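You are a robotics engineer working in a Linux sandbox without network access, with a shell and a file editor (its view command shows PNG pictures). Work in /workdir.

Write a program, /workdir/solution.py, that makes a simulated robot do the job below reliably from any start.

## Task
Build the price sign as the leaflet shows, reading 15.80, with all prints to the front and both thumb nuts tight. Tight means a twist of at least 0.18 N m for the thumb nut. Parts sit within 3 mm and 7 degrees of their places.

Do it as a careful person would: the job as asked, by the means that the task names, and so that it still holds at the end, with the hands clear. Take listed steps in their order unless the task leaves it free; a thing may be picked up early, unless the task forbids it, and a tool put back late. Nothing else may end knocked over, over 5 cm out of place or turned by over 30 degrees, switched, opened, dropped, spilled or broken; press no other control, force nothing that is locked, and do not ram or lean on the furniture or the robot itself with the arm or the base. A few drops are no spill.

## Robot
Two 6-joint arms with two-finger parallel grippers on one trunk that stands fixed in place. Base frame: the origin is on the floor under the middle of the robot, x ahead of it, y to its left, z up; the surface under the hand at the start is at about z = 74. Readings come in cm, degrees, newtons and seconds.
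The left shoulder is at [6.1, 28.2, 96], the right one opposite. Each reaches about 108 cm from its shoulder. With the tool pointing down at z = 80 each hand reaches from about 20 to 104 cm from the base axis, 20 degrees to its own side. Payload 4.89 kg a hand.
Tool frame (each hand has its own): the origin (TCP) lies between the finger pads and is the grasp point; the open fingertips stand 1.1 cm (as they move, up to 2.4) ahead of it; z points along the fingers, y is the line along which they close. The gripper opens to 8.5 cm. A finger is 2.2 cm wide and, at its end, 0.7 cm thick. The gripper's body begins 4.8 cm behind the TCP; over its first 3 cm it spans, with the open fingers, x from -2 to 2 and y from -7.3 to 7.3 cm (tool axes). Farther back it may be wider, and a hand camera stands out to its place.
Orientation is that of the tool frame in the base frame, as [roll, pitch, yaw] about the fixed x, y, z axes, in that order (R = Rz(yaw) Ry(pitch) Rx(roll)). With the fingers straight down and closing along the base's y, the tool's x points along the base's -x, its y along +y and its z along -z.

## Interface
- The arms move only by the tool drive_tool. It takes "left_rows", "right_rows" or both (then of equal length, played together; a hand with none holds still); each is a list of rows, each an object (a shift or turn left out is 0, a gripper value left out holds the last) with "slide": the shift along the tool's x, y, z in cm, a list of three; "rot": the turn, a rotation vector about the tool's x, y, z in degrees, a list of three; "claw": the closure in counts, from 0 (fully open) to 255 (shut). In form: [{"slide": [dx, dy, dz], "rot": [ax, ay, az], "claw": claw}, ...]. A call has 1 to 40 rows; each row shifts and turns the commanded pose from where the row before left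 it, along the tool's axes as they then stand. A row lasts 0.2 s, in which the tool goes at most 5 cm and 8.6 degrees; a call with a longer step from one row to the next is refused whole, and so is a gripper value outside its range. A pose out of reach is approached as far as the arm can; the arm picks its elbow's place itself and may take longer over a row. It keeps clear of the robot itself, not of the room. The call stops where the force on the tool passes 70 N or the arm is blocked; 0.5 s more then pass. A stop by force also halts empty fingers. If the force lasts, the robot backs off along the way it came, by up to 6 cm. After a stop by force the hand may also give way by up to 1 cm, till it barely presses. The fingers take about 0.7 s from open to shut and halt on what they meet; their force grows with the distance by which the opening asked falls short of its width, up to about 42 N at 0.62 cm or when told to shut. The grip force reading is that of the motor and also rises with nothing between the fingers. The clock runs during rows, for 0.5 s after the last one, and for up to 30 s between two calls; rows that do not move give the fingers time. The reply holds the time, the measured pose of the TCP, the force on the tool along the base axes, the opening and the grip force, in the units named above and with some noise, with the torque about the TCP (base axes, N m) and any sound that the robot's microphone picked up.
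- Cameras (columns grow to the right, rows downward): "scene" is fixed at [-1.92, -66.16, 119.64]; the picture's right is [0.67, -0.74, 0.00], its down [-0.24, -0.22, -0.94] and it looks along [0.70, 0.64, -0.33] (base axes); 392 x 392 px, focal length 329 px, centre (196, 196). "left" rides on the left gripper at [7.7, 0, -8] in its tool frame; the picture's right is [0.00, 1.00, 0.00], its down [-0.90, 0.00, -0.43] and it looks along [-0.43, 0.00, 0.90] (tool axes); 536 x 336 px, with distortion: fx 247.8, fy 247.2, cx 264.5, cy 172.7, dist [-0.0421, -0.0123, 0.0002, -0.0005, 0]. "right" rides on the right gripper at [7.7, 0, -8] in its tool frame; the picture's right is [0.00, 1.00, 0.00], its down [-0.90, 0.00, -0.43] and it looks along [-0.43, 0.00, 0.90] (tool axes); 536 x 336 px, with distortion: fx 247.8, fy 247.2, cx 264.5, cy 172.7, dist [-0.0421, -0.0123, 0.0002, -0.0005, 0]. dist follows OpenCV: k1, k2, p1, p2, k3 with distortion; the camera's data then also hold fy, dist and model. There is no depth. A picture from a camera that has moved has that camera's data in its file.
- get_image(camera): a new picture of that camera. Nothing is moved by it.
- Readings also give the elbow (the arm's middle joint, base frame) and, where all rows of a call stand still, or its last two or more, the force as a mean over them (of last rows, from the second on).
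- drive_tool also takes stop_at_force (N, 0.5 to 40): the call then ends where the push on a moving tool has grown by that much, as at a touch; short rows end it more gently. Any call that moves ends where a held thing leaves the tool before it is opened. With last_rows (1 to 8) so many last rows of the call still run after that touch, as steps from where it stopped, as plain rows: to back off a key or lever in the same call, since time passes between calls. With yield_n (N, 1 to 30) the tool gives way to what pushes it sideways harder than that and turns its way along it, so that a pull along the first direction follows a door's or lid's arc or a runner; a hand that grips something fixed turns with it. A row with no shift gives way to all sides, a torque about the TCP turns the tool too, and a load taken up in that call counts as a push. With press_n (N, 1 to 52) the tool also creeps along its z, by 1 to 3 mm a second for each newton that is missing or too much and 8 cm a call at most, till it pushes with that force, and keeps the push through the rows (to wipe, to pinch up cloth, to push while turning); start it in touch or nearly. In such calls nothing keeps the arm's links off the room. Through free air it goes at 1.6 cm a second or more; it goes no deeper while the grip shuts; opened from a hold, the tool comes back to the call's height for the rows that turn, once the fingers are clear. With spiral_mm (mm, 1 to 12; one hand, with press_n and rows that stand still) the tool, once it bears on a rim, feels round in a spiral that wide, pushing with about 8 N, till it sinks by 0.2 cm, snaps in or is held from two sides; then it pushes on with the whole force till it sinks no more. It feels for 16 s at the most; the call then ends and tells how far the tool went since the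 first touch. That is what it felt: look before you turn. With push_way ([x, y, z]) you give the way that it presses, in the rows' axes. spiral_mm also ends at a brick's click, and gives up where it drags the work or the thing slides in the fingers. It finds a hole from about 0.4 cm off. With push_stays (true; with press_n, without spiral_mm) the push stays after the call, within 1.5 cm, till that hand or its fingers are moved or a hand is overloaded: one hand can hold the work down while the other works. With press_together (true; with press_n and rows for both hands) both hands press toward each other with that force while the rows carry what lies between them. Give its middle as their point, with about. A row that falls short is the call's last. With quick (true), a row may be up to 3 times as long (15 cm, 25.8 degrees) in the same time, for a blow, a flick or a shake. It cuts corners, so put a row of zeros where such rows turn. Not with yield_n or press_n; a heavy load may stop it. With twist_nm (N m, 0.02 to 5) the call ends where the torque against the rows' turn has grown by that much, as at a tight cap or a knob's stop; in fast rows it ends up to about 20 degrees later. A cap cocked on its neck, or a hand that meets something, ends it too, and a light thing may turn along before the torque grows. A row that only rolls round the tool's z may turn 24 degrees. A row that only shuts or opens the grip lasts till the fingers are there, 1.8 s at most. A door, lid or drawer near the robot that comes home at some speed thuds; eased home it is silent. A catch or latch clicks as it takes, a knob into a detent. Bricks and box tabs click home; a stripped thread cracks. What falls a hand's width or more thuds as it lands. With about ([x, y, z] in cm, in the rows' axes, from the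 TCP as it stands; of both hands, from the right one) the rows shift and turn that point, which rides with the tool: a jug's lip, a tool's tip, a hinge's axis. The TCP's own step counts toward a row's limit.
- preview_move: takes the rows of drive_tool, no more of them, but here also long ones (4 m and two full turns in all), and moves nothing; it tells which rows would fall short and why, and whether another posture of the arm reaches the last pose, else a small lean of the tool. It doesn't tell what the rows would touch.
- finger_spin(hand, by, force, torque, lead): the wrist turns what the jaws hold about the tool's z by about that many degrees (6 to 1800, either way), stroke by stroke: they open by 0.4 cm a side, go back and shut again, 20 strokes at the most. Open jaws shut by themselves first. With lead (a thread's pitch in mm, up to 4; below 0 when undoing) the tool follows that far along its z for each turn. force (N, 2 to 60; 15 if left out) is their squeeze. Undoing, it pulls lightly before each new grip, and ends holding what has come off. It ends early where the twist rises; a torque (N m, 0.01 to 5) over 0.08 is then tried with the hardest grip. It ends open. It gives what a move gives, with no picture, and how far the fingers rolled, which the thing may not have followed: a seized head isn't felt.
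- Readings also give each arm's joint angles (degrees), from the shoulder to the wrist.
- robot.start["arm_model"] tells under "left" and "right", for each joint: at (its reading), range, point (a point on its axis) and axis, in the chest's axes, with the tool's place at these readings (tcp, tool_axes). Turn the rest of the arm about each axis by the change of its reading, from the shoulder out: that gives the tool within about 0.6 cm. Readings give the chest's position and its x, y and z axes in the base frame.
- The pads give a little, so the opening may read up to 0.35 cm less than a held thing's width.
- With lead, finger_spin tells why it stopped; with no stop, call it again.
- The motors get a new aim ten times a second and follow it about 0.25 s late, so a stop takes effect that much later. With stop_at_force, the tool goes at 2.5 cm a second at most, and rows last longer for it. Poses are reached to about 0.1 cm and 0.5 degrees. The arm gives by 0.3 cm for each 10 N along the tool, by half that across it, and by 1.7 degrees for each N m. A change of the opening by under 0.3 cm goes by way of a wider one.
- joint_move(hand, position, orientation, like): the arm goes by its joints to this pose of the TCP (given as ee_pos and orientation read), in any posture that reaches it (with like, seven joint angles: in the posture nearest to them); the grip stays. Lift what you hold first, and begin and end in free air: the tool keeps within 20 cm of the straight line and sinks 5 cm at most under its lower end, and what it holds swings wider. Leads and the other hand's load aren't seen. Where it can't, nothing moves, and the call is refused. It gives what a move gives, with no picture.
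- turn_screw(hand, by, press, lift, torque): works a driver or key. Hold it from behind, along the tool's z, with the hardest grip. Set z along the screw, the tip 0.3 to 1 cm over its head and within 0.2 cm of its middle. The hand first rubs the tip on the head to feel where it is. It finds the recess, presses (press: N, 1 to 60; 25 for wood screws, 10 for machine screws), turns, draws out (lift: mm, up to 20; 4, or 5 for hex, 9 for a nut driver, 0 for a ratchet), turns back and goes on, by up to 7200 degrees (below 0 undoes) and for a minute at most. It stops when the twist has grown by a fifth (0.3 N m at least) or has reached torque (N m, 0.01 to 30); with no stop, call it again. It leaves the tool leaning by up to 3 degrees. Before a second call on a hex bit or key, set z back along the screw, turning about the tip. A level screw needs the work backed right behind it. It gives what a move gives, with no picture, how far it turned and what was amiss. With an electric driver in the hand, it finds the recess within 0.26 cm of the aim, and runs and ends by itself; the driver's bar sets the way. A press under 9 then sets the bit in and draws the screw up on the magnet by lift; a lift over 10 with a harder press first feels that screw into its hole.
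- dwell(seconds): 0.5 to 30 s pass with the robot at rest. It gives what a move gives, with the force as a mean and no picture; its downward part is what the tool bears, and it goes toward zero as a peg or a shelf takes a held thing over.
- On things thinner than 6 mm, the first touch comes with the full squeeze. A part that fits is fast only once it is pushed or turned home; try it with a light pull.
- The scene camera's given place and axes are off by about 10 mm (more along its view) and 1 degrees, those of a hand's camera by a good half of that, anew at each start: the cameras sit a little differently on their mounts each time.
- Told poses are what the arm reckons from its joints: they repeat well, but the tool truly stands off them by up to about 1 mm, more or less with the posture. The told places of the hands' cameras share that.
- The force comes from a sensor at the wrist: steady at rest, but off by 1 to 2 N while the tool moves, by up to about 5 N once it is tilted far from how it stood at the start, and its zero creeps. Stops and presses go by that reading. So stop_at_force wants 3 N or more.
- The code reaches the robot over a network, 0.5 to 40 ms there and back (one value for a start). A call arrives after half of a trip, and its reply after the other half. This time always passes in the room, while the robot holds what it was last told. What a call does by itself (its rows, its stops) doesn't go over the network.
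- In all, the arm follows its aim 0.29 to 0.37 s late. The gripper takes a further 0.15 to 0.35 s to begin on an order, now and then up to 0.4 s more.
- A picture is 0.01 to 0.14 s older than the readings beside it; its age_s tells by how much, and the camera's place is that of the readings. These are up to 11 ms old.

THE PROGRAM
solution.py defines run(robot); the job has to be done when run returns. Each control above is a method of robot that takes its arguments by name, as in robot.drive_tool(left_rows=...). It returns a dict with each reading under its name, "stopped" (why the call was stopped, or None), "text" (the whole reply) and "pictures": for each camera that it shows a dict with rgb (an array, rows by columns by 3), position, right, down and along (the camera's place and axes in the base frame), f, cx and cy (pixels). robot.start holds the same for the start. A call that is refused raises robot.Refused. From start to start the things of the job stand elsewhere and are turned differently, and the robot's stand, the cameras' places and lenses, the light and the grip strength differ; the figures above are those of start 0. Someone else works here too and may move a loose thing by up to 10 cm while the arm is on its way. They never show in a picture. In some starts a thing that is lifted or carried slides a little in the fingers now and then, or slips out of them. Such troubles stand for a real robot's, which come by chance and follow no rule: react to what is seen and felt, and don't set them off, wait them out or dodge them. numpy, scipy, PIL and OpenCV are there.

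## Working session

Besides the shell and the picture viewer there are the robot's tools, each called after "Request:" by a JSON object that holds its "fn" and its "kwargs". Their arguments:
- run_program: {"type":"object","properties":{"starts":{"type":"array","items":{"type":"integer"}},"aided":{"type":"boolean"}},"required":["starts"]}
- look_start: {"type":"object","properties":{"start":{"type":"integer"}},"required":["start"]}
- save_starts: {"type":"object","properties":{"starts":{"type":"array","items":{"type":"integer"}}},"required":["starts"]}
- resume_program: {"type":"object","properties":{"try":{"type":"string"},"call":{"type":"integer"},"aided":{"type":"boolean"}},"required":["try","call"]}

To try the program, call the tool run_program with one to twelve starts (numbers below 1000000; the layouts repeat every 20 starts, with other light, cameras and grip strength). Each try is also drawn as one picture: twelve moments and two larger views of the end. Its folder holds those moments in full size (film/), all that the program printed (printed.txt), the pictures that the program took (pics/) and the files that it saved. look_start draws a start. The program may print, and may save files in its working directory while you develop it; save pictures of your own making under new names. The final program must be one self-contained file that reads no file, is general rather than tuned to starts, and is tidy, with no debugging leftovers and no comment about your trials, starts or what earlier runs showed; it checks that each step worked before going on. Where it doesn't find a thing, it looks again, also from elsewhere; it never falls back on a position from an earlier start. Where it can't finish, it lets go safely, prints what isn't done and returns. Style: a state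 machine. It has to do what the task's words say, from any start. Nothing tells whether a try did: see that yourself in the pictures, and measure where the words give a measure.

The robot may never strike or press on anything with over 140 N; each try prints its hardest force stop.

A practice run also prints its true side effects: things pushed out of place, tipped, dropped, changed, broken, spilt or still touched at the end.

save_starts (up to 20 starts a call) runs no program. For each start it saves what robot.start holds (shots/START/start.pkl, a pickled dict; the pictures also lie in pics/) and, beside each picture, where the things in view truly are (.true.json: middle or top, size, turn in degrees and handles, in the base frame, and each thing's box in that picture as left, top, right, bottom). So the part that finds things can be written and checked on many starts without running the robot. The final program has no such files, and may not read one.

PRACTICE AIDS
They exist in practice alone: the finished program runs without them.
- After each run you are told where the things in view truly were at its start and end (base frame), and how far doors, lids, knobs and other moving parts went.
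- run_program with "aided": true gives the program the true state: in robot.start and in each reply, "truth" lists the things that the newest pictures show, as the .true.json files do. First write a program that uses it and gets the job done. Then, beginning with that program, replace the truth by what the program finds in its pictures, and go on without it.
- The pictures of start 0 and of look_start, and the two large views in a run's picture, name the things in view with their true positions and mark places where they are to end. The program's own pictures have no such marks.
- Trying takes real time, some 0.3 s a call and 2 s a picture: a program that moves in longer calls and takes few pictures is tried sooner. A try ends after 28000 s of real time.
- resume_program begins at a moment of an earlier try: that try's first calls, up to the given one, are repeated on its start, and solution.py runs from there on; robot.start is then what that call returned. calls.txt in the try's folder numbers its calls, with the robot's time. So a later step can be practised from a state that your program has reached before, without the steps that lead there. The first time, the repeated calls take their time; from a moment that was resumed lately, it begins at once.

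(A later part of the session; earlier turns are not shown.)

```bash
cd /workdir && sed -n 1,330p src/m_job.py
```

```text
# ---------------------------------------------------------------- the job

class Handling:
    """How a kind of part is handled. grip: height of the grasp point over its foot; width: its size between
    the fingers; seat: height of its place over the table. Over that place, it first meets the sign at entry,
    and has gone in once it is below slack. beside: the way to a bare spot as high as the place."""

    def __init__(self, grip, width, seat, entry, slack, beside=None):
        self.grip, self.width, self.seat, self.entry, self.slack, self.beside = grip, width, seat, entry, slack, beside
        self.hover = max(entry, PLATE + TILE_HEIGHT - seat) + SAG + 1.7


HANDLING = {'tile': Handling(7.0, 0.8, PLATE, 1.2, 0.6, (0, 2.2)), 'post': Handling(14.5, 2.0, PLATE, 2.8, 1.8, (0, 3)),
            'bar': Handling(2.6, 1.8, 8.8, 11.2, 3.0), 'board': Handling(7.2, 0.4, 10.2, 9.8, 3.0),
            'rail': Handling(2.55, 2.4, 17.6, 2.4, 1.0), 'nut': Handling(2.7, 2.56, 18.8, 1.2, 0.85, (3, 0)),
            'star': Handling(8.0, 0.4, 18.8, 1.4, 0.65, (3.5, 0))}
STEPS = [(name, x) for name, x in POCKETS.items()] + \
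        [('post', -POST_X), ('post', POST_X), ('bar', 0), ('board', 0), ('rail', 0),
         ('nut', -POST_X), ('nut', POST_X), ('star', 0)]
HOMES = {'left': planar(31, 38, 112, 0) @ DOWN, 'right': planar(33, -48, 112, 0) @ DOWN}
SURVEY = {'left': ((43, 29, 12), (72, 29, 0), (56, 6, 12)), 'right': ((43, -33, 12), (72, -31, 0), (71, -6, 0))}
UNKNOWN_HEIGHT = TABLE_HEIGHT + 26
NUDGES = ((0, 0.14), (0, -0.14), (0.17, 0), (-0.17, 0))
PROBED_TO = {'bar': 0.25, 'board': 0.25, 'rail': 1.6}
POSE_DOUBT = spread(0.03, 0.03, 0.03, 0.06, 0.06, 0.06)
MOUNT_DOUBT = spread(0.6, 0.6, 0.6, 1.5, 1.5, 1.5)
LEEWAY = {'star': 0.2}
GROOVED = ('bar', 'board')
SLOT_STEPS = step_grid((1.5, 31), STILL, STILL, STILL, STILL, STILL)
SEAT_STEPS = step_grid(STILL, STILL, (1.4, 15), (6, 7), (4, 5), STILL)
ASKEW_STEPS = step_grid((0.3, 3), STILL, (0.6, 5), (4, 3), (21, 15), STILL)
MOST_SETBACKS = 12
MOST_PINCHES = 12
MOST_DOUBTS = 4
MOST_OFFERS = 5
MOST_REFITS = 8
MEETING_SPOTS, MEETING_HEIGHT = [(x, y) for x in (48, 56, 64) for y in (-10, 0, 10)], TABLE_HEIGHT + 27
HELD_STEPS = step_grid((0.6, 7), (0.4, 5), (0.3, 3), (8, 5), STILL, (3, 5))
NUT_TWIST = 0.26
UPRIGHT_NUT = 0.77
OVERTRAVEL = 0.8


class Grip:
    """A way to hold a part: the arm, the tool's pose in the part's frame, and the turn of the part in its seat."""

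    def __init__(self, arm, flip, lean, height, seat_yaw):
        self.arm, self.seat_yaw, self.key = arm, seat_yaw, (arm.side, flip, lean, seat_yaw)
        self.hold = planar(0, 0, height, flip) @ turn('y', lean) @ DOWN
        self.room, self.score = -99.0, -99.0


def taken(views):
    """Those of the pictures that could be taken."""
    return [view for view in views if view is not None]


class Job:
    """A state machine: each state is a method that returns the name of the next."""

    def __init__(self, robot):
        self.robot, self.scene = robot, Scene()
        self.arms = {side: Arm(robot, side) for side in ('left', 'right')}
        self.state, self.arm = 'survey', self.other(self.surveyor('left'))
        self.floor = UNKNOWN_HEIGHT
        self.base, self.calibrated, self.overview, self.rounds = None, False, [], 0
        self.unread, self.lost, self.resume, self.refound = [], None, None, None
        self.fitted, self.unconfirmed, self.shaken, self.refits = {}, [], False, 0
        self.setbacks, self.doubts, self.failed_grips, self.barred = 0, 0, [], []
        self.part, self.grip, self.side_view = None, None, None
        self.leads, self.false_leads, self.oriented = [], [], False
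        self.pinch, self.pinched, self.giver, self.offers = None, [], None, 0

    def advance(self):
        try:
            self.state = getattr(self, self.state)()
        except (Trouble, self.robot.Refused, ValueError) as trouble:
            if isinstance(trouble, ValueError): note('VALUEERROR', __import__('traceback').format_exc())
            self.state = self.setback(trouble)

    def setback(self, trouble):
        """The state in which to go on after something went wrong."""
        self.count(trouble)
        if self.state in ('give_up', 'finish'):
            return 'end'
        if self.setbacks > MOST_SETBACKS:
            return 'give_up'
        if self.giver is not None and self.arm.load is not None:
            return 'part_hands'
        if self.arm.lost_load:
            return 'recover'
        if self.arm.load is not None:
            return 'set_down' if self.pinch else 'put_back'
        if self.part is not None:
            return 'withdraw'
        return 'search' if self.lost else 'read' if self.unread else 'choose' if self.fitted else 'survey'

    def count(self, trouble):
        say(f'{self.state}: {trouble}')
        note('SETBACK', self.state, trouble)
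        self.setbacks += 1

    # ------------------------------------------------------------ helpers

    @property
    def step(self):
        """The number of the first step that is not done."""
        return min(set(range(len(STEPS) + 1)) - set(self.fitted))

    @property
    def how(self):
        return HANDLING[self.part.kind]

    @property
    def both_arms(self):
        return self.arm, self.other(self.arm)

    def obstacles(self, arm, *skip):
        idle = [Body([box('unknown', (-5, 10.5), both(16), (-40, 2.5))], home)
                for side, home in HOMES.items() if side != arm.side]
        bodies = self.scene.things + self.scene.walls() + (self.scene.hand or idle)
        return Obstacles([body for body in bodies if body not in skip], self.floor)

    def other(self, arm):
        return self.arms['left' if arm.side == 'right' else 'right']

    def use(self, arm):
        """Send the other arm home and go on with this one."""
        if self.arm is not arm:
            self.go_home(self.arm)
        self.arm = arm

    def handicap(self, arm):
        """What speaks against an arm: that it had no way to a viewpoint, or that its camera is overexposed."""
        return 2.0 * self.barred.count(arm) + 1.8 * arm.camera.dazzled

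    def arms_for(self, y):
        """Both arms; first the one against which less speaks, else that on this side of the table."""
        return sorted(self.both_arms, key=lambda arm: (self.handicap(arm), -y * HOMES[arm.side][1, 3]))

    def go_home(self, arm):
        if gap(arm.pose, HOMES[arm.side])[0] > 3:
            arm.travel(HOMES[arm.side], self.obstacles(arm))

    def stand_up(self):
        """Raise the empty hand, and bring it upright if it leans far."""
        arm = self.arm
        arm.draw_up(np.clip(TABLE_HEIGHT + 32 - arm.aim[2, 3], 0, 8), self.obstacles(arm))
        arm.get_clear(self.obstacles(arm))
        if lean_of(arm.aim) > 35:
            spot = np.clip(arm.aim[:3, 3], (42, -35, max(TABLE_HEIGHT + 30, self.floor + 5)), (65, 35, np.inf))
            arm.travel(frame(spot) @ DOWN, self.obstacles(arm), shift(x=15) @ HOMES[arm.side], HOMES[arm.side])

    def peek(self, target, yaw, distances, leans, turns=(0,)):
        """A picture of the target from the first viewpoint that the arm can get to; None if there is none."""
        arm, obstacles = self.arm, self.obstacles(self.arm)
        inward = -np.sign(HOMES[arm.side][1, 3])
        choices = [(i + 1.5 * j + abs(more) / 15 + aside / 5, distance, lean, more, aside)
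                   for i, distance in enumerate(distances) for j, lean in enumerate(leans)
                   for more in turns for aside in (0, 5, 10)]
        for _, distance, lean, more, aside in sorted(choices):
            path = arm.route(shift(y=inward * aside) @ arm.facing(target, yaw + more, distance, lean), obstacles)
            if path is not None:
                arm.follow(path)
                arm.insist(arm.stopped in (None, FELL_SHORT))
                return arm.look()
        return None

    def study(self, *viewpoints):
        view = self.peek(*viewpoints)
        if view is None:
            self.barred.append(self.arm)
            raise Trouble(f'the {self.arm.side} arm has no free way to a viewpoint')
        return view

    def wide_views(self, spot):
        return taken(self.peek((spot[0] + dx, spot[1] + dy, TABLE_HEIGHT), yaw, (38, 43, 34, 49, 54), (lean, lean - 12),
                               (0, 20, -20)) for dx, dy, yaw, lean in ((-3, -9, -10, 0), (3, 9, 10, 15)))

    def back_views(self):
        """Pictures of what the sign hides from the robot's side."""
        behind = max((apply(self.base.pose, (0, y, 0)) for y in (-8, 8)), key=lambda spot: spot[0])
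        yaw = wrap(yaw_of(self.base.pose) + 90, 180)
        return taken(self.peek(behind, yaw + more, (38, 43, 49), (0, 12), (0, 20, -20)) for more in (-100, 100))

    def surveyor(self, side):
        """The arm that looks over that side of the table."""
        return min(self.arms.values(), key=lambda arm: (arm.camera.dazzled, arm.side != side))

    def look_over(self):
        """Pictures of the whole table from both hands; each round takes them from elsewhere."""
        back, yaw = ((0, 0), (5, 20), (3, -20))[self.rounds % 3]
        self.rounds, self.overview = self.rounds + 1, []
        for side, spots in SURVEY.items():
            self.use(self.surveyor(side))
            arm, views = self.arm, []
            for x, y, lean in spots:
                y *= 1.0 if arm.side == side else 0.6
                path = arm.route(planar(x - back, y, 109, yaw) @ turn('y', lean) @ DOWN, self.obstacles(arm))
                if path is not None:
                    arm.follow(path)
                    arm.insist(arm.stopped in (None, FELL_SHORT))
                views.append(arm.look())
            if not arm.camera.balanced:
                arm.camera.balance(views, PALETTE[TABLE] / table_colour(views))
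            self.overview += views

    def seek(self, thing, then):
        if thing is self.part and (thing.astray or thing.kind not in PATCHES):
            thing.astray = True
            raise Trouble(f'the {thing.name} is not where it was')
        self.count(f'the {thing.name} is not where it was')
        self.lost, self.resume = thing, then
        return 'search' if self.setbacks <= MOST_SETBACKS else 'give_up'

    def seat(self, yaw, dx=0.0, dy=0.0):
        return self.base.pose @ planar(STEPS[self.step][1] + dx, dy, self.how.seat, yaw)

    def over(self, place, height):
        """The tool's pose that has the held part at that height over a place."""
        return shift(z=height) @ place @ inv(self.arm.load.pose)

    def lower(self, place, entry, clear=0.0):
        """Feel the held part down to a place, slowly from over the entry on, or from the height clear if that is more;
        gives the height at which it stops. Between the posts it stops just short, for a push would spread them."""
        arm, foot, height = self.arm, self.arm.load.pose[:3, 3], max(entry + SAG, clear)
        start = self.over(place, height)
        if start[2, 3] > arm.aim[2, 3]:
            arm.rise(start[2, 3] - arm.aim[2, 3], 0.7)
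        if arm.slide(start, 1.0, stop_at_force=8):
            arm.settle(start, foot, 0.05)
            level, kind = shift(z=-height) @ arm.aim, self.part.kind
            probed = kind in PROBED_TO and place[2, 3] > TABLE_HEIGHT + RACK_RIM
            if not probed or (arm.probe(shift(z=PROBED_TO[kind]) @ level) and kind not in GROOVED):
                arm.feel(shift(z=-OVERTRAVEL) @ level)
        note('stopped', str(arm.stopped)[:20], arm.force, arm.torque, brief(inv(place) @ arm.pose @ arm.load.pose))
        return apply(arm.pose, foot)[2] - place[2, 3]

    def gauge(self, height):
        """Touch the held part, which stopped at that height, down beside its place to learn how far it has slid
        in the fingers."""
        (dx, dy), entry = self.how.beside, self.how.entry
        spot = self.seat(self.grip.seat_yaw, -dx if STEPS[self.step][1] > 0 else dx, dy)
        slid = self.lower(spot, entry, height + entry + 0.3)
        note('SLID', slid)
        if slid > 3.9:
            raise Trouble(f'the {self.part.name} meets something on its way down')
        self.arm.load.pose = self.arm.load.pose @ shift(z=-slid)
        return slid

    def let_go(self, pose, carrier):
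        """Open the fingers, at first only so far that they catch the part if it rocks, and rise.
        The star may tip in its pocket, so they close in on it once more without a squeeze."""
        part, arm, width = self.part, self.arm, self.arm.held_width
        part.pose, part.carrier, arm.load = pose, carrier, None
        self.scene.things.append(part)
        for play in (0.35, 0.15, 0.5) if part.kind == 'star' else (0.35,):
            arm.open(width + play, wait=4)
        arm.open(width + (PINCH_GAP if self.pinch else 1.4))
        if self.pinch or lean_of(arm.pose) > 30:
            arm.back_off(6.0)
        elif part.kind != 'nut' or carrier is not self.base:
            arm.rise(part.height - self.how.grip + 5.0)

    def grips(self, arm):
        """The ways for the arm to hold the part, best first."""
        part, how, options = self.part, self.how, []
        now, later = self.obstacles(arm, part), self.obstacles(arm, part, *self.scene.hand)
        seat_yaws = {'post': (180 * (STEPS[self.step][1] > 0),), 'bar': (0, 180), 'rail': (0, 180), 'nut': (0, 180)}

        def ease(T, obstacles, rise, wanted):
            there = arm.reach(T)
            if there is None or arm.reach(shift(z=rise) @ T) is None:
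                return -99.0, -99.0
            joints = there[0]
            room = arm.room([T], obstacles, joints, opening=how.width + 1.4)[0]
            return room, min(room, wanted) - 0.002 * abs(joints[5]) - 0.01 * max(0, 60 - joints[2])

        flips = (180, 0, 90, 270, 45, 135, 225, 315) if part.kind == 'nut' else (180, 0)
        leans = (0,) if part.kind in ('bar', 'rail', 'nut') else (0, -8, 8, -15, 15, -22, 22)
        for flip, lean, yaw in product(flips, leans, seat_yaws.get(part.kind, (0,))):
            grip = Grip(arm, flip, lean, how.grip, yaw - flip * (part.kind == 'nut'))
            here, first = ease(part.pose @ grip.hold, now, 8, 1.8)
            there, second = ease(self.seat(grip.seat_yaw) @ grip.hold, later, how.hover + 2, 1.0)
            grip.room = min(here, there)
            grip.score = first + second - 0.03 * abs(lean) - 1.5 * self.failed_grips.count(grip.key)
            options.append(grip)
        return sorted(options, key=lambda grip: -grip.score)

    def best_arm(self):
        def fitness(arm):
            across = max(0.0, -np.sign(HOMES[arm.side][1, 3]) * self.part.pose[1, 3])
            return self.grips(arm)[0].score - 0.04 * across + 0.1 * (arm is self.arm) - self.handicap(arm)

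        return max(self.arms.values(), key=fitness)

    def near_seat(self, reach):
        return np.linalg.norm(self.part.pose[:2, 3] - self.seat(0)[:2, 3]) < reach

    # ------------------------------------------------------------ states: getting to know the table

    def survey(self):
        scene = self.scene
        scene.things, self.floor = [], UNKNOWN_HEIGHT
        self.look_over()
        scene.front_edge, scene.left_edge = table_edges(self.overview)
        if self.calibrated:
            return 'inventory'
        for kind in ('base', 'leaflet'):
            scene.discover(kind, scene.map(self.overview), 0.8)
        if not scene.every('base'):
            raise Trouble('the base was not found')
        self.base = scene.every('base')[0]
        Fit(self.overview, {self.base: ON_TABLE}, mount=MOUNT_DOUBT / 2)
        scene.discover('post rack', scene.map(self.overview), 0.8)
        note('edge', scene.front_edge, scene.left_edge, *[f'{t.kind[:5]} {max(m[0] for m in t.matches):.2f}' for t in scene.things if not t.carrier])
        return 'calibrate'

    def calibrate(self):
        """Learn how each camera sits on its hand, from close pictures of the base."""
        scene, base, views = self.scene, self.base, []
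        self.floor = TABLE_HEIGHT + (10 if scene.every('post rack') and scene.every('leaflet') else 20)
        for arm in self.both_arms:
            self.use(arm)
            views += taken(self.peek(apply(base.pose, (0, 0, 2)), yaw, (24, 28, 32, 37), (lean, lean - 10))
                           for yaw, lean in ((-80, 15), (0, -12), (0, 25), (80, 15)))
        mounts = [arm.camera.mount for arm in self.arms.values()]
        Fit(views, {base: ON_TABLE}, scene.around(base), mount=MOUNT_DOUBT, reaches=(16, 10, 6, 3), spacing=7)
```

```bash
cd /workdir && sed -n 330,660p src/m_job.py
```

```text
        Fit(views, {base: ON_TABLE}, scene.around(base), mount=MOUNT_DOUBT, reaches=(16, 10, 6, 3), spacing=7)
        note('label', *[label_shown(views, T) for T in (base.pose, base.pose @ turn('z', 180))])
        base.pose = max((base.pose, base.pose @ turn('z', 180)), key=lambda pose: label_shown(views, pose))
        fit = Fit(views, {base: spread(1, 1, 0.1, 0.05, 0.05, 2)}, scene.around(base), mount=MOUNT_DOUBT,
                  slip=POSE_DOUBT, reaches=(3, 2))
        note('base', brief(base.pose), *[fit.support(base, v) for v in views])
        good = [v.camera for v in views if fit.support(base, v) > 0.6]
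        if any(good.count(arm.camera) < 3 for arm in self.arms.values()):
            for arm, mount in zip(self.arms.values(), mounts):
                arm.camera.mount = mount
            raise Trouble('the close pictures of the base do not agree')
        self.calibrated = True
        return 'inventory'

    def inventory(self):
        scene = self.scene
        scene.things, strictness = [self.base], max(0.7, 1 - 0.1 * self.setbacks)
        scene.discover('leaflet', scene.map(self.overview))
        area = scene.map(self.overview)
        for kind in scene.missing():
            scene.discover(kind, area, strictness)
        note('found', scene.missing(), *[f'{t.kind[:5]} {max(m[0] for m in t.matches):.2f}' for t in scene.things[1:] if not t.carrier])
        check(self, 'inventory')
        if set(scene.missing()) - ({'leaflet'} if self.setbacks > 1 else set()):
            raise Trouble('not found: ' + ', '.join(scene.missing()))
        self.floor = TABLE_HEIGHT
        self.unread = [t for kind in ('tile rack', 'star rack', 'board rack') for t in scene.every(kind)]
        return 'read'

    def read(self):
        """Read the prints in one rack, which also tells which side is the front."""
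        scene, rack = self.scene, self.unread[0]
        self.use(self.arms_for(rack.pose[1, 3])[0])
        yaw = yaw_of(rack.pose) + 90 + (0, 12, -12)[self.setbacks % 3]
        view = self.study(apply(rack.pose, (0, 0, 4)), yaw, (24, 28), (-22, -12, 0), (0, 15, -15, 30, -30))
        support = scene.refine(rack, [view], 1.6)
        if support < SURE:
            return self.seek(rack, 'read')
        parts = scene.riders(rack)
        names = [read_front(view, part) for part in parts]
        note('read', rack.kind, support, names)
        if not any(names):
            scene.move(rack, rack.pose @ turn('z', 180))
        if not all(names):
            raise Trouble(f'the prints in the {rack.name} were not read')
        for part, name in zip(parts, names):
            part.label(name)
            part.print = print_on(view, part)
        self.unread, self.barred = self.unread[1:], []
        absent = {name for name, _ in STEPS} - {t.name for t in scene.things}
        if absent and not self.unread:
            self.unread = scene.every('tile rack')
            raise Trouble('no tile reads ' + ', '.join(sorted(absent)))
        if self.unread:
            return 'read'
        self.setbacks = 0
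        return 'choose'

    def search(self):
        """Find a thing that has been moved: from above its old place, else from all over the table."""
        scene, thing = self.scene, self.lost
        x, y = thing.pose[:2, 3]
        yaws = (0,) if thing.kind == 'nut' else yaw_of(thing.pose) + np.arange(-75, 76, 3)
        views = self.wide_views((x, y))
        found = bool(views) and scene.locate(thing, Map(views, (x - 32, x + 32), (y - 32, y + 32)), yaws, 0.9, 13.0)
        note('search', thing.kind, found, [(round(m[0], 2), brief(m[2])[[0, 1, 5]]) for m in thing.matches], error(self, thing))
        if not found and self.arm.load is None:
            self.look_over()
            found = scene.locate(thing, scene.map(self.overview), yaws, 0.85)
        if not found:
            self.resume = 'read' if self.unread else 'choose'
            if self.part is thing or (self.part and self.part.carrier is thing and self.setbacks > 3):
                self.part.astray, self.lost = True, None
            raise Trouble(f'the {thing.name} was not found')
        if self.resume == 'choose' and self.part and self.setbacks > 1:
            self.part.astray |= np.linalg.norm(thing.pose[:2, 3] - (x, y)) < 1
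        self.lost, self.refound = None, thing
        return self.resume

    # ------------------------------------------------------------ states: one part after the other

    def choose(self):
        if self.step == len(STEPS):
            return 'finish'
        if self.lost is not None:
            return 'search'
        name, x = STEPS[self.step]
        if self.part is None and self.shaken and self.refits < MOST_REFITS:
            return 'inspect'
        if self.part is None:
            spot = apply(self.base.pose, (x, 0, 0))
            waiting = [t for t in self.scene.things if t.name == name and not t.placed]
            self.part = min(waiting, key=lambda t: np.linalg.norm(t.pose[:3, 3] - spot))
        if self.giver is not None:
            return 'hand_over'
        if self.part.astray:
            return 'recover'
        self.use(self.best_arm())
        return 'find'

    def find(self):
        """Look at the part from the side."""
        part = self.part
        yaw = 0 if part.root.kind == 'nut' else wrap(yaw_of(part.root.pose) + 90, 180)
        self.side_view = self.study(apply(part.pose, (0, 0, 0.6 * part.height)), yaw, (20, 24, 28, 34), (0, -10),
                                    (0, 25, -25, 50, -50))
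        support = self.scene.refine(part.root, [self.side_view], 1.2)
        note('found', self.arm.side, support, error(self, part))
        return 'approach' if support > SURE else self.seek(part.root, 'choose')

    def approach(self):
        """Bring the open fingers over the part, and measure it from there."""
        scene, part, arm, how = self.scene, self.part, self.arm, self.how
        arm.open(how.width + 2.4)
        rise = part.height - how.grip + (7.5 if part.kind in ('bar', 'rail') else 4.0)
        for self.grip in self.grips(arm)[:6]:
            path = arm.route(shift(z=rise) @ part.pose @ self.grip.hold, self.obstacles(arm))
            if path is not None and self.grip.room > 0.1:
                break
            self.failed_grips.append(self.grip.key)
        else:
            part.astray |= self.setbacks > 1
            raise Trouble(f'the {arm.side} hand has no free way to the {part.name}')
        arm.insist(arm.follow(path))
        view = arm.look()
        check(self, 'above')
        body, views = scene.whole(part.root), [self.side_view, view]
        fit = Fit(views, {body: spread(1, 1, 0.05, 0.1, 0.1, 3)}, scene.around(part.root), slip=POSE_DOUBT,
                  reaches=(5, 3, 2.5))
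        supports = [fit.support(body, v) for v in views]
        if (supports[1] if part.astray else min(supports)) < 0.35:
            note('above', *supports)
            return self.seek(part.root, 'choose')
        if part.kind == 'nut' and part.carrier is None and not part.astray and supports[0] < UPRIGHT_NUT:
            part.astray = True
            raise Trouble('the nut does not seem to stand upright')
        told = view.tool @ inv(view.slip) @ inv(view.tool) @ body.pose
        scene.move(part.root, planar(*told[:3, 3], yaw_of(told)))
        note('above', self.grip.key, self.grip.room, *supports, error(self, part))
        if part.carrier not in (None, self.base):
            scene.align(views, part.carrier)
            support, miss = scene.measure(part, views, SLOT_STEPS, spread(0.5, 0.03, 0.03, 0.1, 0.1, 0.3))
            note('own', support, brief(miss))
            if support < 0.3 and self.setbacks:
                part.astray = True
                return self.seek(part, 'choose')
            if abs(miss[0, 3]) > 0.25 and part.kind != 'post':
                part.pose = part.pose @ shift(miss[0, 3])
        if part.kind == 'nut' and part.carrier is self.base:
            return 'tighten'
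        angle = groove_turn(views, part) if part.kind == 'post' else 0
        if angle:
            part.pose = part.pose @ turn('z', angle)
            self.count('the groove of the post faces another way')
            return 'approach' if self.setbacks <= MOST_SETBACKS else 'give_up'
        return 'grasp'

    def grasp(self):
        part, arm, how = self.part, self.arm, self.how
        goal = planar(*part.pose[:3, 3], yaw_of(part.pose)) @ self.grip.hold
        arm.open(how.width + (3.0 if part.carrier is self.base else 1.4))
        arm.insist(arm.slide(shift(z=1.5) @ goal, 1.0, stop_at_force=8) and arm.feel(goal, 8, 0.3))
        arm.settle(goal, within=0.08)
        arm.shut()
        if not how.width - 0.3 < arm.opening < how.width + 0.3:
            raise Trouble(f'the fingers did not close on the {part.name}')
        note('gripped', arm.opening, arm.squeeze, arm.force)
        if part.home is None and not part.astray:
            part.home = part.carrier, inv(part.root.pose) @ part.pose if part.carrier else part.pose
        part.astray = False
        self.scene.things.remove(part)
        arm.load = Body(part.solids, frame((inv(arm.pose) @ part.pose)[:3, 3] * (1, 0, 1), self.grip.hold[:3, :3].T))
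        arm.held_width = how.width
        if self.giver is not None:
            return 'part_hands'
        depth = how.entry + 1.5 if self.near_seat(1.5) else 4.0 if part.kind == 'post' else 3.0
        arm.insist(arm.slide(shift(z=depth) @ arm.aim, 0.5, stop_at_force=12))
        look(self, 'lifted')
        return 'carry'

    def carry(self):
        """Bring the part over its place and see that the base is still there; a broad part would hide it."""
        arm, obstacles = self.arm, self.obstacles(self.arm)
        near = np.sign(apply(inv(self.base.pose), arm.chain.points[0])[1])
        asides = (7 * near, -7 * near, 0) if self.part.kind in ('bar', 'rail') else (0,)
        for margin, aside in product((ROOM, TIGHT_ROOM), asides):
            goal = self.over(self.seat(self.grip.seat_yaw, 0, aside), self.how.hover)
            path = arm.route(goal, obstacles, margin=margin)
            if path is not None:
                break
        else:
            raise Trouble(f'the {arm.side} arm has no free way to the sign')
        arm.insist(arm.follow(path))
        found = self.scene.confirm(self.base, arm.look())
        check(self, 'carried')
        note('base', float(found), error(self, self.base))
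        if not found and self.refound is not self.base:
            return self.seek(self.base, 'carry')
        if aside:
            arm.insist(arm.slide(self.over(self.seat(self.grip.seat_yaw), self.how.hover), 2.0))
        return 'insert'

    def insert(self):
        """Feel the part down into its place. If it stops early, see whether it only hangs lower in the fingers;
        if one end caught on a post, move it away from that; else try a little to each side."""
        part, how, arm = self.part, self.how, self.arm
        nudges, dx, dy, stride, free = list(NUDGES), 0.0, 0.0, 0.0, arm.torque
        for _ in range(7):
            place = self.seat(self.grip.seat_yaw, dx, dy)
            height = self.lower(place, how.entry)
            if height > how.slack and how.beside and height - self.gauge(height) < how.slack:
                height = self.lower(place, how.entry)
            look(self, 'inserted')
            if height < 0.15 - OVERTRAVEL:
                raise Trouble(f'nothing bears the {part.name}')
            if height < how.slack:
                self.let_go(self.seat(self.grip.seat_yaw), self.base)
                return 'tighten' if part.kind == 'nut' else 'verify'
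            tipping = (arm.torque - free) @ self.base.pose[:3, 1]
            note('tipping', tipping)
            if part.kind in GROOVED and abs(tipping) > 0.7 * TOUCH_TORQUE:
                stride = -stride / 2 if stride * tipping < 0 else stride or 0.14 * np.sign(tipping)
                dx += stride
            elif nudges:
                dx, dy = nudges.pop(0)
            else:
                break
        raise Trouble(f'the {part.name} does not go in')

    def tighten(self):
        """Spin the nut down, then make sure by a slow turn that it holds the twist."""
        arm, how = self.arm, self.how
        goal = shift(z=0.5) @ self.part.pose @ self.grip.hold
        arm.open(how.width + 1.4)
        arm.insist(arm.feel(goal, 12, 0.3))
        arm.settle(goal, within=0.06)
        for calls in range(7):
            arm.read(self.robot.finger_spin(hand=arm.side, by=1800, force=15, torque=0.35, lead=1.0))
            arm.aim = arm.pose
            note('spin', arm.text.split('\n')[-3:], brief(arm.pose))
            if arm.stopped or calls > 1:
                arm.shut()
                if arm.opening < how.width - 0.5:
                    raise Trouble('the nut is not on its stud')
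                before = heading(arm.pose)
                arm.follow(between(arm.aim, arm.aim @ turn('z', 30), 30), twist_nm=NUT_TWIST)
                tight = 'torque grew' in (arm.stopped or '')
                note('check', arm.opening, str(arm.stopped)[:150], before - heading(arm.pose))
                arm.open(how.width + 1.4)
                if tight:
                    arm.rise(4.0)
                    return 'verify'
        raise Trouble('the nut does not get tight')

    def verify(self):
        """Measure from above and from the side how the part sits in the sign."""
        scene, part = self.scene, self.part
        target, yaw = apply(part.pose, (0, 0, 0.5 * part.height)), wrap(yaw_of(self.base.pose) + 90, 180)
        views = taken([self.arm.look(), self.peek(target, yaw, (24, 28, 33), (-22, -10), (0, 20, -20, 40, -40))])
        check(self, 'verify')
        scene.align(views, self.base)
        share, miss = scene.measure(part, views, SEAT_STEPS, spread(0.15, 0.1, 0.5, 2, 1.5, 1))
        middle = np.array([0, 0, part.height / 2])
        offset = np.abs(apply(miss, middle) - middle).max()
        leans = [scene.post_lean(post, views) for post in scene.every('post') if part.kind in GROOVED]
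        angle = gap(miss, np.eye(4))[1] + (part.kind == 'post' and groove_turn(views, part) or 0)
        note('verify', share, brief(miss), np.array(leans), error(self, part))
        if share < 0.35 or offset > LEEWAY.get(part.kind, 0.25) or angle > 6 or np.abs(leans).max(initial=0) > 0.2:
            note('VERIFY FAILED')
            self.doubts += 1
            if self.doubts <= MOST_DOUBTS:
                part.astray = share < 0.35 or offset > 1.0
                part.pose = part.pose @ miss if part.astray else self.seat(self.grip.seat_yaw, 0.8 * sum(leans))
                raise Trouble(f'the {part.name} does not sit right')
            self.unconfirmed.append(part.name)
        self.fitted[self.step], part.placed, self.part = part, True, None
        self.shaken |= self.step == len(POCKETS)
        self.setbacks, self.doubts, self.refound = 0, 0, None
        self.failed_grips, self.barred, self.false_leads, self.pinched = [], [], [], []
        return 'choose'

    def inspect(self):
        """After the last tile and after a fall, see whether a fitted part has been knocked askew;
        such a part is fitted anew."""
        scene, yaw, self.shaken = self.scene, wrap(yaw_of(self.base.pose) + 90, 180), False
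        views = taken(self.peek(apply(self.base.pose, (0, 0, 6)), yaw + more, (28, 32, 37), (-22, -10), (0, 15, -15))
                      for more in (-25, 25))
        scene.align(views, self.base)
        for step, part in list(self.fitted.items()) if len(views) > 1 else ():
            share, miss = scene.measure(part, views, ASKEW_STEPS, spread(0.3, 0.1, 0.3, 2, 4, 1))
            note('inspect', part.name, share, brief(miss), error(self, part))
            if share < 0.2 or (share > 0.35 and tilt_of(miss) > 4):
                say(f'inspect: the {part.name} is askew')
                part.placed, part.astray, self.refits = False, share < 0.2 or abs(miss[0, 2]) > 0.1, self.refits + 1
                part.pose = part.pose @ miss if part.astray else part.pose
                del self.fitted[step]
        return 'choose'

    # ------------------------------------------------------------ states: putting things right

    def withdraw(self):
        """Open the empty fingers and rise, to begin the step anew."""
        arm = self.arm
        if self.grip is not None:
            self.failed_grips.append(self.grip.key)
        arm.open(max(arm.opening + 0.6, self.how.width + 1.4))
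        self.stand_up()
        return 'choose'

    def put_back(self):
        """Set the part down, so that it can be measured and taken afresh."""
        scene, part, arm = self.scene, self.part, self.arm
        if self.setbacks > 2:
            self.failed_grips.append(self.grip.key)
        arm.rise(np.clip(TABLE_HEIGHT + 36 - arm.aim[2, 3], 0, 3), 0.7)
        if part.kind == 'post' or part.home is None:
            carrier, place = None, scene.free_places(part, shift(z=TABLE_HEIGHT), arm.pose @ arm.load.pose)[0]
        else:
            carrier, place = part.home
        hover = self.how.hover if part.kind == 'tile' else 5.5
        arm.travel(self.over(place if carrier is None else carrier.pose @ place, hover), self.obstacles(arm))
        if carrier is not None:
            scene.confirm(carrier, arm.look())
            place = carrier.pose @ place
        self.lower(place, 0.0 if carrier is None else RACK_RIM - RACK_FLOOR)
        self.let_go(place, carrier)
        return 'choose'
```

```bash
cd /workdir && cat tools/state.py && ls runs/064_start286/ | head -40 && tail -30 runs/064_start286/notes.txt
```

```text
"""offline: load(run, statefile) -> job with a dummy robot"""
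import pickle, glob, sys
import numpy as np
np.set_printoptions(precision=2, suppress=True, linewidth=200)
exec(compile(''.join(open(f).read() for f in sorted(glob.glob('/workdir/src/[a-z]_*.py'))), 'all', 'exec'))
class Dummy:
    Refused = RuntimeError
    def preview_move(self, **k): return {'text': 'ok'}
def load_state(path): return undump('/workdir/runs/' + path, Dummy())
def load_log(run): return {e[0]: e for e in pickle.load(open(f'/workdir/runs/{run}/log.pkl', 'rb'))}
calls.txt
film
film.png
log.pkl
notes.txt
pics
printed.txt
solution.py
state_carry_106.pkl
state_carry_135.pkl
state_carry_162.pkl
state_carry_189.pkl
state_carry_255.pkl
state_carry_288.pkl
state_carry_324.pkl
state_carry_391.pkl
state_carry_431.pkl
state_carry_464.pkl
state_carry_539.pkl
state_carry_608.pkl
state_carry_617.pkl
state_carry_658.pkl
state_carry_754.pkl
state_carry_79.pkl
state_carry_821.pkl
state_carry_858.pkl
state_choose_122.pkl
state_choose_149.pkl
state_choose_175.pkl
state_choose_268.pkl
state_choose_274.pkl
state_choose_302.pkl
state_choose_308.pkl
state_choose_408.pkl
state_choose_414.pkl
state_choose_447.pkl
state_choose_523.pkl
state_choose_592.pkl
state_choose_64.pkl
state_choose_642.pkl
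[907] 1705s grasp star
    gripped 0.4 35.4 [0.8 0.8 0.9]
[913] 1713s part_hands star
    SETBACK part_hands the left arm has no free way to [ 31.  38. 112.]
[916] 1720s part_hands star
    SETBACK part_hands the left arm has no free way to [ 31.  38. 112.]
[919] 1724s part_hands star
    SETBACK part_hands the left arm has no free way to [ 31.  38. 112.]
[922] 1728s part_hands star
    SETBACK part_hands the left arm has no free way to [ 31.  38. 112.]
[925] 1732s part_hands star
    SETBACK part_hands the left arm has no free way to [ 31.  38. 112.]
[928] 1736s part_hands star
    SETBACK part_hands the left arm has no free way to [ 31.  38. 112.]
[931] 1740s part_hands star
    SETBACK part_hands the left arm has no free way to [ 31.  38. 112.]
[934] 1744s part_hands star
    SETBACK part_hands the left arm has no free way to [ 31.  38. 112.]
[937] 1747s part_hands star
    SETBACK part_hands the left arm has no free way to [ 31.  38. 112.]
[940] 1749s part_hands star
    SETBACK part_hands the left arm has no free way to [ 31.  38. 112.]
[943] 1752s part_hands star
    SETBACK part_hands the left arm has no free way to [ 31.  38. 112.]
[946] 1754s part_hands star
    SETBACK part_hands the left arm has no free way to [ 31.  38. 112.]
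[949] 1757s part_hands star
    SETBACK part_hands the left arm has no free way to [ 31.  38. 112.]
[952] 1760s give_up star
    SETBACK give_up the left arm has no free way to [ 31.  38. 112.]
```

```bash
cd /workdir && grep -n "" runs/064_start281/notes.txt | tail -90 | cut -c1-220
```

```text
1042:    PREVIEW left hand would fall short: row 6, 7, 8, 9, 10, 11, 12 (row 6: the arm would meet the other arm; short by 0.3 cm and 5.0 degrees; no clear posture reaches the l
1043:    PREVIEW left hand would fall short: row 9, 10, 11, 12, 13, 14, 16 (row 9: the arm would meet the other arm; short by 0.6 cm and 8.0 degrees; no clear posture reaches th
1044:    PREVIEW left hand would fall short: row 11, 12, 13, 14, 15, 17, 18 (row 11: the arm would meet the other arm; short by 0.6 cm and 8.0 degrees; no clear posture reaches 
1045:    PREVIEW left hand would fall short: row 3, 4, 5, 6, 7, 8, 9, 10, 11 (row 3: the arm would meet the other arm; short by 0.8 cm and 7.0 degrees; no clear posture reaches 
1046:    PREVIEW left hand would fall short: row 5, 6, 7, 8, 9, 10, 11, 12, 13 (row 5: the arm would meet the other arm; short by 0.6 cm and 6.0 degrees; no clear posture reache
1047:    PREVIEW left hand would fall short: row 11, 12, 13, 14, 16 (row 11: the arm would meet the other arm; short by 0.7 cm and 7.0 degrees; no clear posture reaches the last
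1048:    PREVIEW left hand would fall short: row 8, 9, 10, 11, 12 (row 8: the arm would meet the other arm; short by 0.4 cm and 7.0 degrees; no clear posture reaches the last po
1049:    PREVIEW left hand would fall short: row 11, 12, 13, 14, 16 (row 11: the arm would meet the other arm; short by 0.4 cm and 7.0 degrees; no clear posture reaches the last
1050:    PREVIEW left hand would fall short: row 17, 18 (row 17: the arm would meet the other arm; short by 1.3 cm and 0.0 degrees; no clear posture reaches the last pose from h
1051:    PREVIEW left hand would fall short: row 2, 3, 4, 5, 6, 7, 8, 9 (row 2: the arm would meet the other arm; short by 0.6 cm and 4.0 degrees; no clear posture reaches the l
1052:    PREVIEW left hand would fall short: row 4, 5, 6, 7, 8, 9, 10, 11, 13 (row 4: the arm would meet the other arm; short by 0.4 cm and 3.0 degrees; no clear posture reaches
1053:    PREVIEW left hand would fall short: row 9, 10, 11, 12, 14, 15 (row 9: the arm would meet the other arm; short by 0.5 cm and 3.0 degrees; no clear posture reaches the la
1054:    PREVIEW left hand would fall short: row 2, 3, 4, 5, 6, 7, 8, 9, 10, 11 (row 2: the arm would meet the other arm; short by 1.2 cm and 6.0 degrees; no clear posture reach
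1055:    PREVIEW left hand would fall short: row 4, 5, 6, 7, 8, 9, 10, 11, 12, 13, 15 (row 4: the arm would meet the other arm; short by 1.0 cm and 5.0 degrees; no clear posture
1056:    PREVIEW left hand would fall short: row 1, 2, 3, 4, 5, 6, 7, 8, 9, 10, 11 (row 1: the arm would meet the other arm; short by 0.3 cm and 1.0 degrees; no clear posture re
1057:    PREVIEW left hand would fall short: row 2, 3, 4, 5, 6, 7, 8, 9, 10, 11, 12 (row 2: the arm would meet the other arm; short by 0.3 cm and 2.0 degrees; no clear posture r
1058:    PREVIEW left hand would fall short: row 5, 6, 7, 8, 9, 10, 11, 12, 13, 14, 16 (row 5: the arm would meet the other arm; short by 0.8 cm and 6.0 degrees; no clear postur
1059:    PREVIEW left hand would fall short: row 2, 3, 4, 5, 6, 7, 8, 9, 10, 11, 12 (row 2: the arm would meet the other arm; short by 1.5 cm and 8.0 degrees; no clear posture r
1060:    PREVIEW left hand would fall short: row 3, 4, 5, 6, 7, 8, 9 (row 3: the arm would meet the other arm; short by 0.8 cm and 7.0 degrees; no clear posture reaches the last
1061:    PREVIEW left hand would fall short: row 5, 6, 7, 8, 9, 10, 11 (row 5: the arm would meet the other arm; short by 0.7 cm and 7.0 degrees; no clear posture reaches the la
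1062:    PREVIEW left hand would fall short: row 11, 12, 14 (row 11: the arm would meet the other arm; short by 0.7 cm and 7.0 degrees; no clear posture reaches the last pose fr
1063:    PREVIEW left hand would fall short: row 2, 3, 4, 5, 6, 7, 8, 9, 10, 11 (row 2: the arm would meet the other arm; short by 0.8 cm and 5.0 degrees; no clear posture reach
1064:    PREVIEW left hand would fall short: row 4, 5, 6, 7, 8, 9, 10, 11, 12, 13 (row 4: the arm would meet the other arm; short by 0.6 cm and 4.0 degrees; no clear posture rea
1065:    PREVIEW left hand would fall short: row 7, 8, 9, 10, 11, 12, 13, 14, 16 (row 7: the arm would meet the other arm; short by 0.9 cm and 5.0 degrees; no clear posture reac
1066:    PREVIEW left hand would fall short: row 3, 4, 5, 6, 7, 8, 9, 10, 11, 12 (row 3: the arm would meet the other arm; short by 0.8 cm and 8.0 degrees; no clear posture reac
1067:    PREVIEW left hand would fall short: row 5, 6, 7, 8, 9, 10, 11, 12, 13, 14 (row 5: the arm would meet the other arm; short by 0.3 cm and 3.0 degrees; no clear posture re
1068:    PREVIEW left hand would fall short: row 10, 11, 12, 13, 14, 15, 17 (row 10: the arm would meet the other arm; short by 0.6 cm and 7.0 degrees; no clear posture reaches 
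1069:    PREVIEW left hand would fall short: row 2, 3, 4, 5, 6, 7, 8, 9, 10, 11 (row 2: the arm would meet the other arm; short by 0.6 cm and 4.0 degrees; no clear posture reach
1070:    PREVIEW left hand would fall short: row 5, 6, 7, 8, 9, 10, 11, 12, 13 (row 5: the arm would meet the other arm; short by 1.0 cm and 7.0 degrees; no clear posture reache
1071:    PREVIEW left hand would fall short: row 7, 8, 9, 10, 11, 12, 13, 14 (row 7: the arm would meet the other arm; short by 0.5 cm and 4.0 degrees; no clear posture reaches 
1072:    PREVIEW left hand would fall short: row 8, 9, 10 (row 8: the arm would meet the other arm; short by 0.3 cm and 5.0 degrees; no clear posture reaches the last pose from 
1073:    PREVIEW left hand would fall short: row 11, 12, 14 (row 11: the arm would meet the other arm; short by 0.4 cm and 6.0 degrees; no clear posture reaches the last pose fr
1074:    PREVIEW left hand would fall short: row 15, 16 (row 15: the arm would meet the other arm; short by 1.1 cm and 0.0 degrees; no clear posture reaches the last pose from h
1075:    PREVIEW left hand would fall short: row 3, 4, 5, 6, 7, 8, 9, 10, 11, 12 (row 3: the arm would meet the other arm; short by 0.4 cm and 4.0 degrees; no clear posture reac
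1076:    PREVIEW left hand would fall short: row 9, 10, 11, 12, 13, 14, 16 (row 9: the arm would meet the other arm; short by 0.8 cm and 7.0 degrees; no clear posture reaches th
1077:    PREVIEW left hand would fall short: row 12, 13, 14, 15, 17, 18 (row 12: the arm would meet the other arm; short by 0.8 cm and 7.0 degrees; no clear posture reaches the 
1078:    PREVIEW left hand would fall short: row 8, 9, 10, 11, 12, 13, 14 (row 8: the arm would meet the other arm; short by 0.4 cm and 7.0 degrees; no clear posture reaches the
1079:    PREVIEW left hand would fall short: row 11, 12, 13, 14, 15, 16, 18 (row 11: the arm would meet the other arm; short by 0.4 cm and 7.0 degrees; no clear posture reaches 
1080:    PREVIEW left hand would fall short: row 19, 20 (row 19: the arm would meet the other arm; short by 1.0 cm and 0.0 degrees; no clear posture reaches the last pose from h
1081:    PREVIEW left hand would fall short: row 8, 9, 10, 11, 12 (row 8: the arm would meet the other arm; short by 0.6 cm and 7.0 degrees; no clear posture reaches the last po
1082:    PREVIEW left hand would fall short: row 10, 11, 12, 13, 14 (row 10: the arm would meet the other arm; short by 0.3 cm and 4.0 degrees; no clear posture reaches the last
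1083:    PREVIEW left hand would fall short: row 15, 17 (row 15: the arm would meet the other arm; short by 0.5 cm and 7.0 degrees; no clear posture reaches the last pose from h
1084:    PREVIEW left hand would fall short: row 2, 3, 4, 5, 6, 7, 8, 9 (row 2: the arm would meet the other arm; short by 1.6 cm and 7.0 degrees; no clear posture reaches the l
1085:    PREVIEW left hand would fall short: row 4, 5, 6, 7, 8, 9, 10, 11, 13 (row 4: the arm would meet the other arm; short by 1.4 cm and 6.0 degrees; no clear posture reaches
1086:    PREVIEW left hand would fall short: row 6, 7, 8, 9, 10, 11, 12, 14, 15 (row 6: the arm would meet the other arm; short by 1.1 cm and 5.0 degrees; no clear posture reach
1087:    PREVIEW left hand would fall short: row 3, 4, 5, 6, 7, 8 (row 3: the arm would meet the other arm; short by 0.5 cm and 5.0 degrees; no clear posture reaches the last po
1088:    PREVIEW left hand would fall short: row 8, 9, 10, 12 (row 8: the arm would meet the other arm; short by 0.6 cm and 6.0 degrees; no clear posture reaches the last pose f
1089:    PREVIEW left hand would fall short: row 13, 14 (row 13: the arm would meet the other arm; short by 0.4 cm and 0.0 degrees; no clear posture reaches the last pose from h
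1090:    PREVIEW left hand would fall short: row 10 (row 10: the arm would meet the other arm; short by 0.5 cm and 6.0 degrees; no clear posture reaches the last pose from here;
1091:    PREVIEW left hand would fall short: row 12, 14 (row 12: the arm would meet the other arm; short by 0.3 cm and 3.0 degrees; no clear posture reaches the last pose from h
1092:    PREVIEW left hand would fall short: row 15, 16 (row 15: the arm would meet the other arm; short by 1.2 cm and 0.0 degrees; no clear posture reaches the last pose from h
1093:    PREVIEW left hand would fall short: row 3, 4, 5, 6, 7, 8 (row 3: the arm would meet the other arm; short by 0.9 cm and 6.0 degrees; no clear posture reaches the last po
1094:    PREVIEW left hand would fall short: row 6, 7, 8, 9, 10, 12 (row 6: the arm would meet the other arm; short by 0.9 cm and 6.0 degrees; no clear posture reaches the last 
1095:    PREVIEW left hand would fall short: row 9, 10, 11, 13, 14 (row 9: the arm would meet the other arm; short by 0.6 cm and 4.0 degrees; no clear posture reaches the last p
1096:    PREVIEW left hand would fall short: row 2, 3, 4, 5, 6 (row 2: the arm would meet the other arm; short by 0.3 cm and 2.0 degrees; no clear posture reaches the last pose 
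1097:    PREVIEW left hand would fall short: row 5, 6, 7, 8, 10 (row 5: the arm would meet the other arm; short by 0.3 cm and 2.0 degrees; no clear posture reaches the last pose
1098:    PREVIEW left hand would fall short: row 9, 11, 12 (row 9: the arm would meet the other arm; short by 0.8 cm and 6.0 degrees; no clear posture reaches the last pose from
1099:    PREVIEW left hand would fall short: row 3, 4, 5, 6, 7, 8 (row 3: the arm would meet the other arm; short by 0.8 cm and 5.0 degrees; no clear posture reaches the last po
1100:    PREVIEW left hand would fall short: row 9, 10, 12 (row 9: the arm would meet the other arm; short by 0.4 cm and 3.0 degrees; no clear posture reaches the last pose from
1101:    PREVIEW left hand would fall short: row 11, 13, 14 (row 11: the arm would meet the other arm; short by 0.3 cm and 2.0 degrees; no clear posture reaches the last pose fr
1102:    offered 3 0.83 [ 0.06 -0.01 -0.1   1.1  -0.22  0.29]
1103:    orient [0.37 0.95 0.   0.  ]
1104:    TRACED 1411 board at [ 47.9 -10.1 104.5] tilt 179 True err [ 0.06 -0.02  0.11] tilt 180
1105:[1413] 2086s offer board
1106:    offer [ 48.  10. 101.   0.   0. 120.] 88.9
1107:[1418] 2104s hand_over board
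1108:    offered 3 0.87 [-0.03  0.09 -0.04  0.7   0.1   0.09]
1109:    TRACED 1429 board at [ 48.   10.  104.5] tilt 1 True err [-0.02  0.04 -0.11] tilt 1
1110:[1429] 2117s approach board
1111:    above ('left', 180, 0, 0) 1.68 0.74 0.85 err 0.07 0.04 -0.08 yaw 0.3 tilt 1
1112:[1433] 2123s grasp board
1113:    gripped 0.41 29.1 [0.3 0.5 0.3]
1114:[1437] 2129s part_hands board
1115:[1443] 2147s carry board
1116:    confirm 0.1
1117:    base 0.0 err -10.30 -12.40 0.00 yaw -59.7 tilt 0
1118:    SETBACK carry the base is not where it was
1119:[1446] 2152s search board
1120:    search base False [(np.float64(0.0), array([ 75.76,   5.89, -66.07])), (np.float64(0.17), array([ 66.01,   7.75, -13.75])), (np.float64(0.0), array([ 79.13,  -2.69, -77.68])), (np.float64(0.12), array([  56.12, 
1121:    SETBACK search the base was not found
1122:[1452] 2158s put_back board
1123:    SETBACK put_back the left arm has no free way to [ 69.7 -34.5  87.5]
1124:[1453] 2160s put_back board
1125:    SETBACK put_back the left arm has no free way to [ 69.7 -34.5  87.5]
1126:[1454] 2162s put_back board
1127:    SETBACK put_back the left arm has no free way to [ 69.7 -34.5  87.5]
1128:[1455] 2163s put_back board
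1129:    SETBACK put_back the left arm has no free way to [ 69.7 -34.5  87.5]
1130:[1456] 2164s give_up board
1131:    SETBACK give_up the left arm has no free way to [ 69.7 -34.5  87.5]
```

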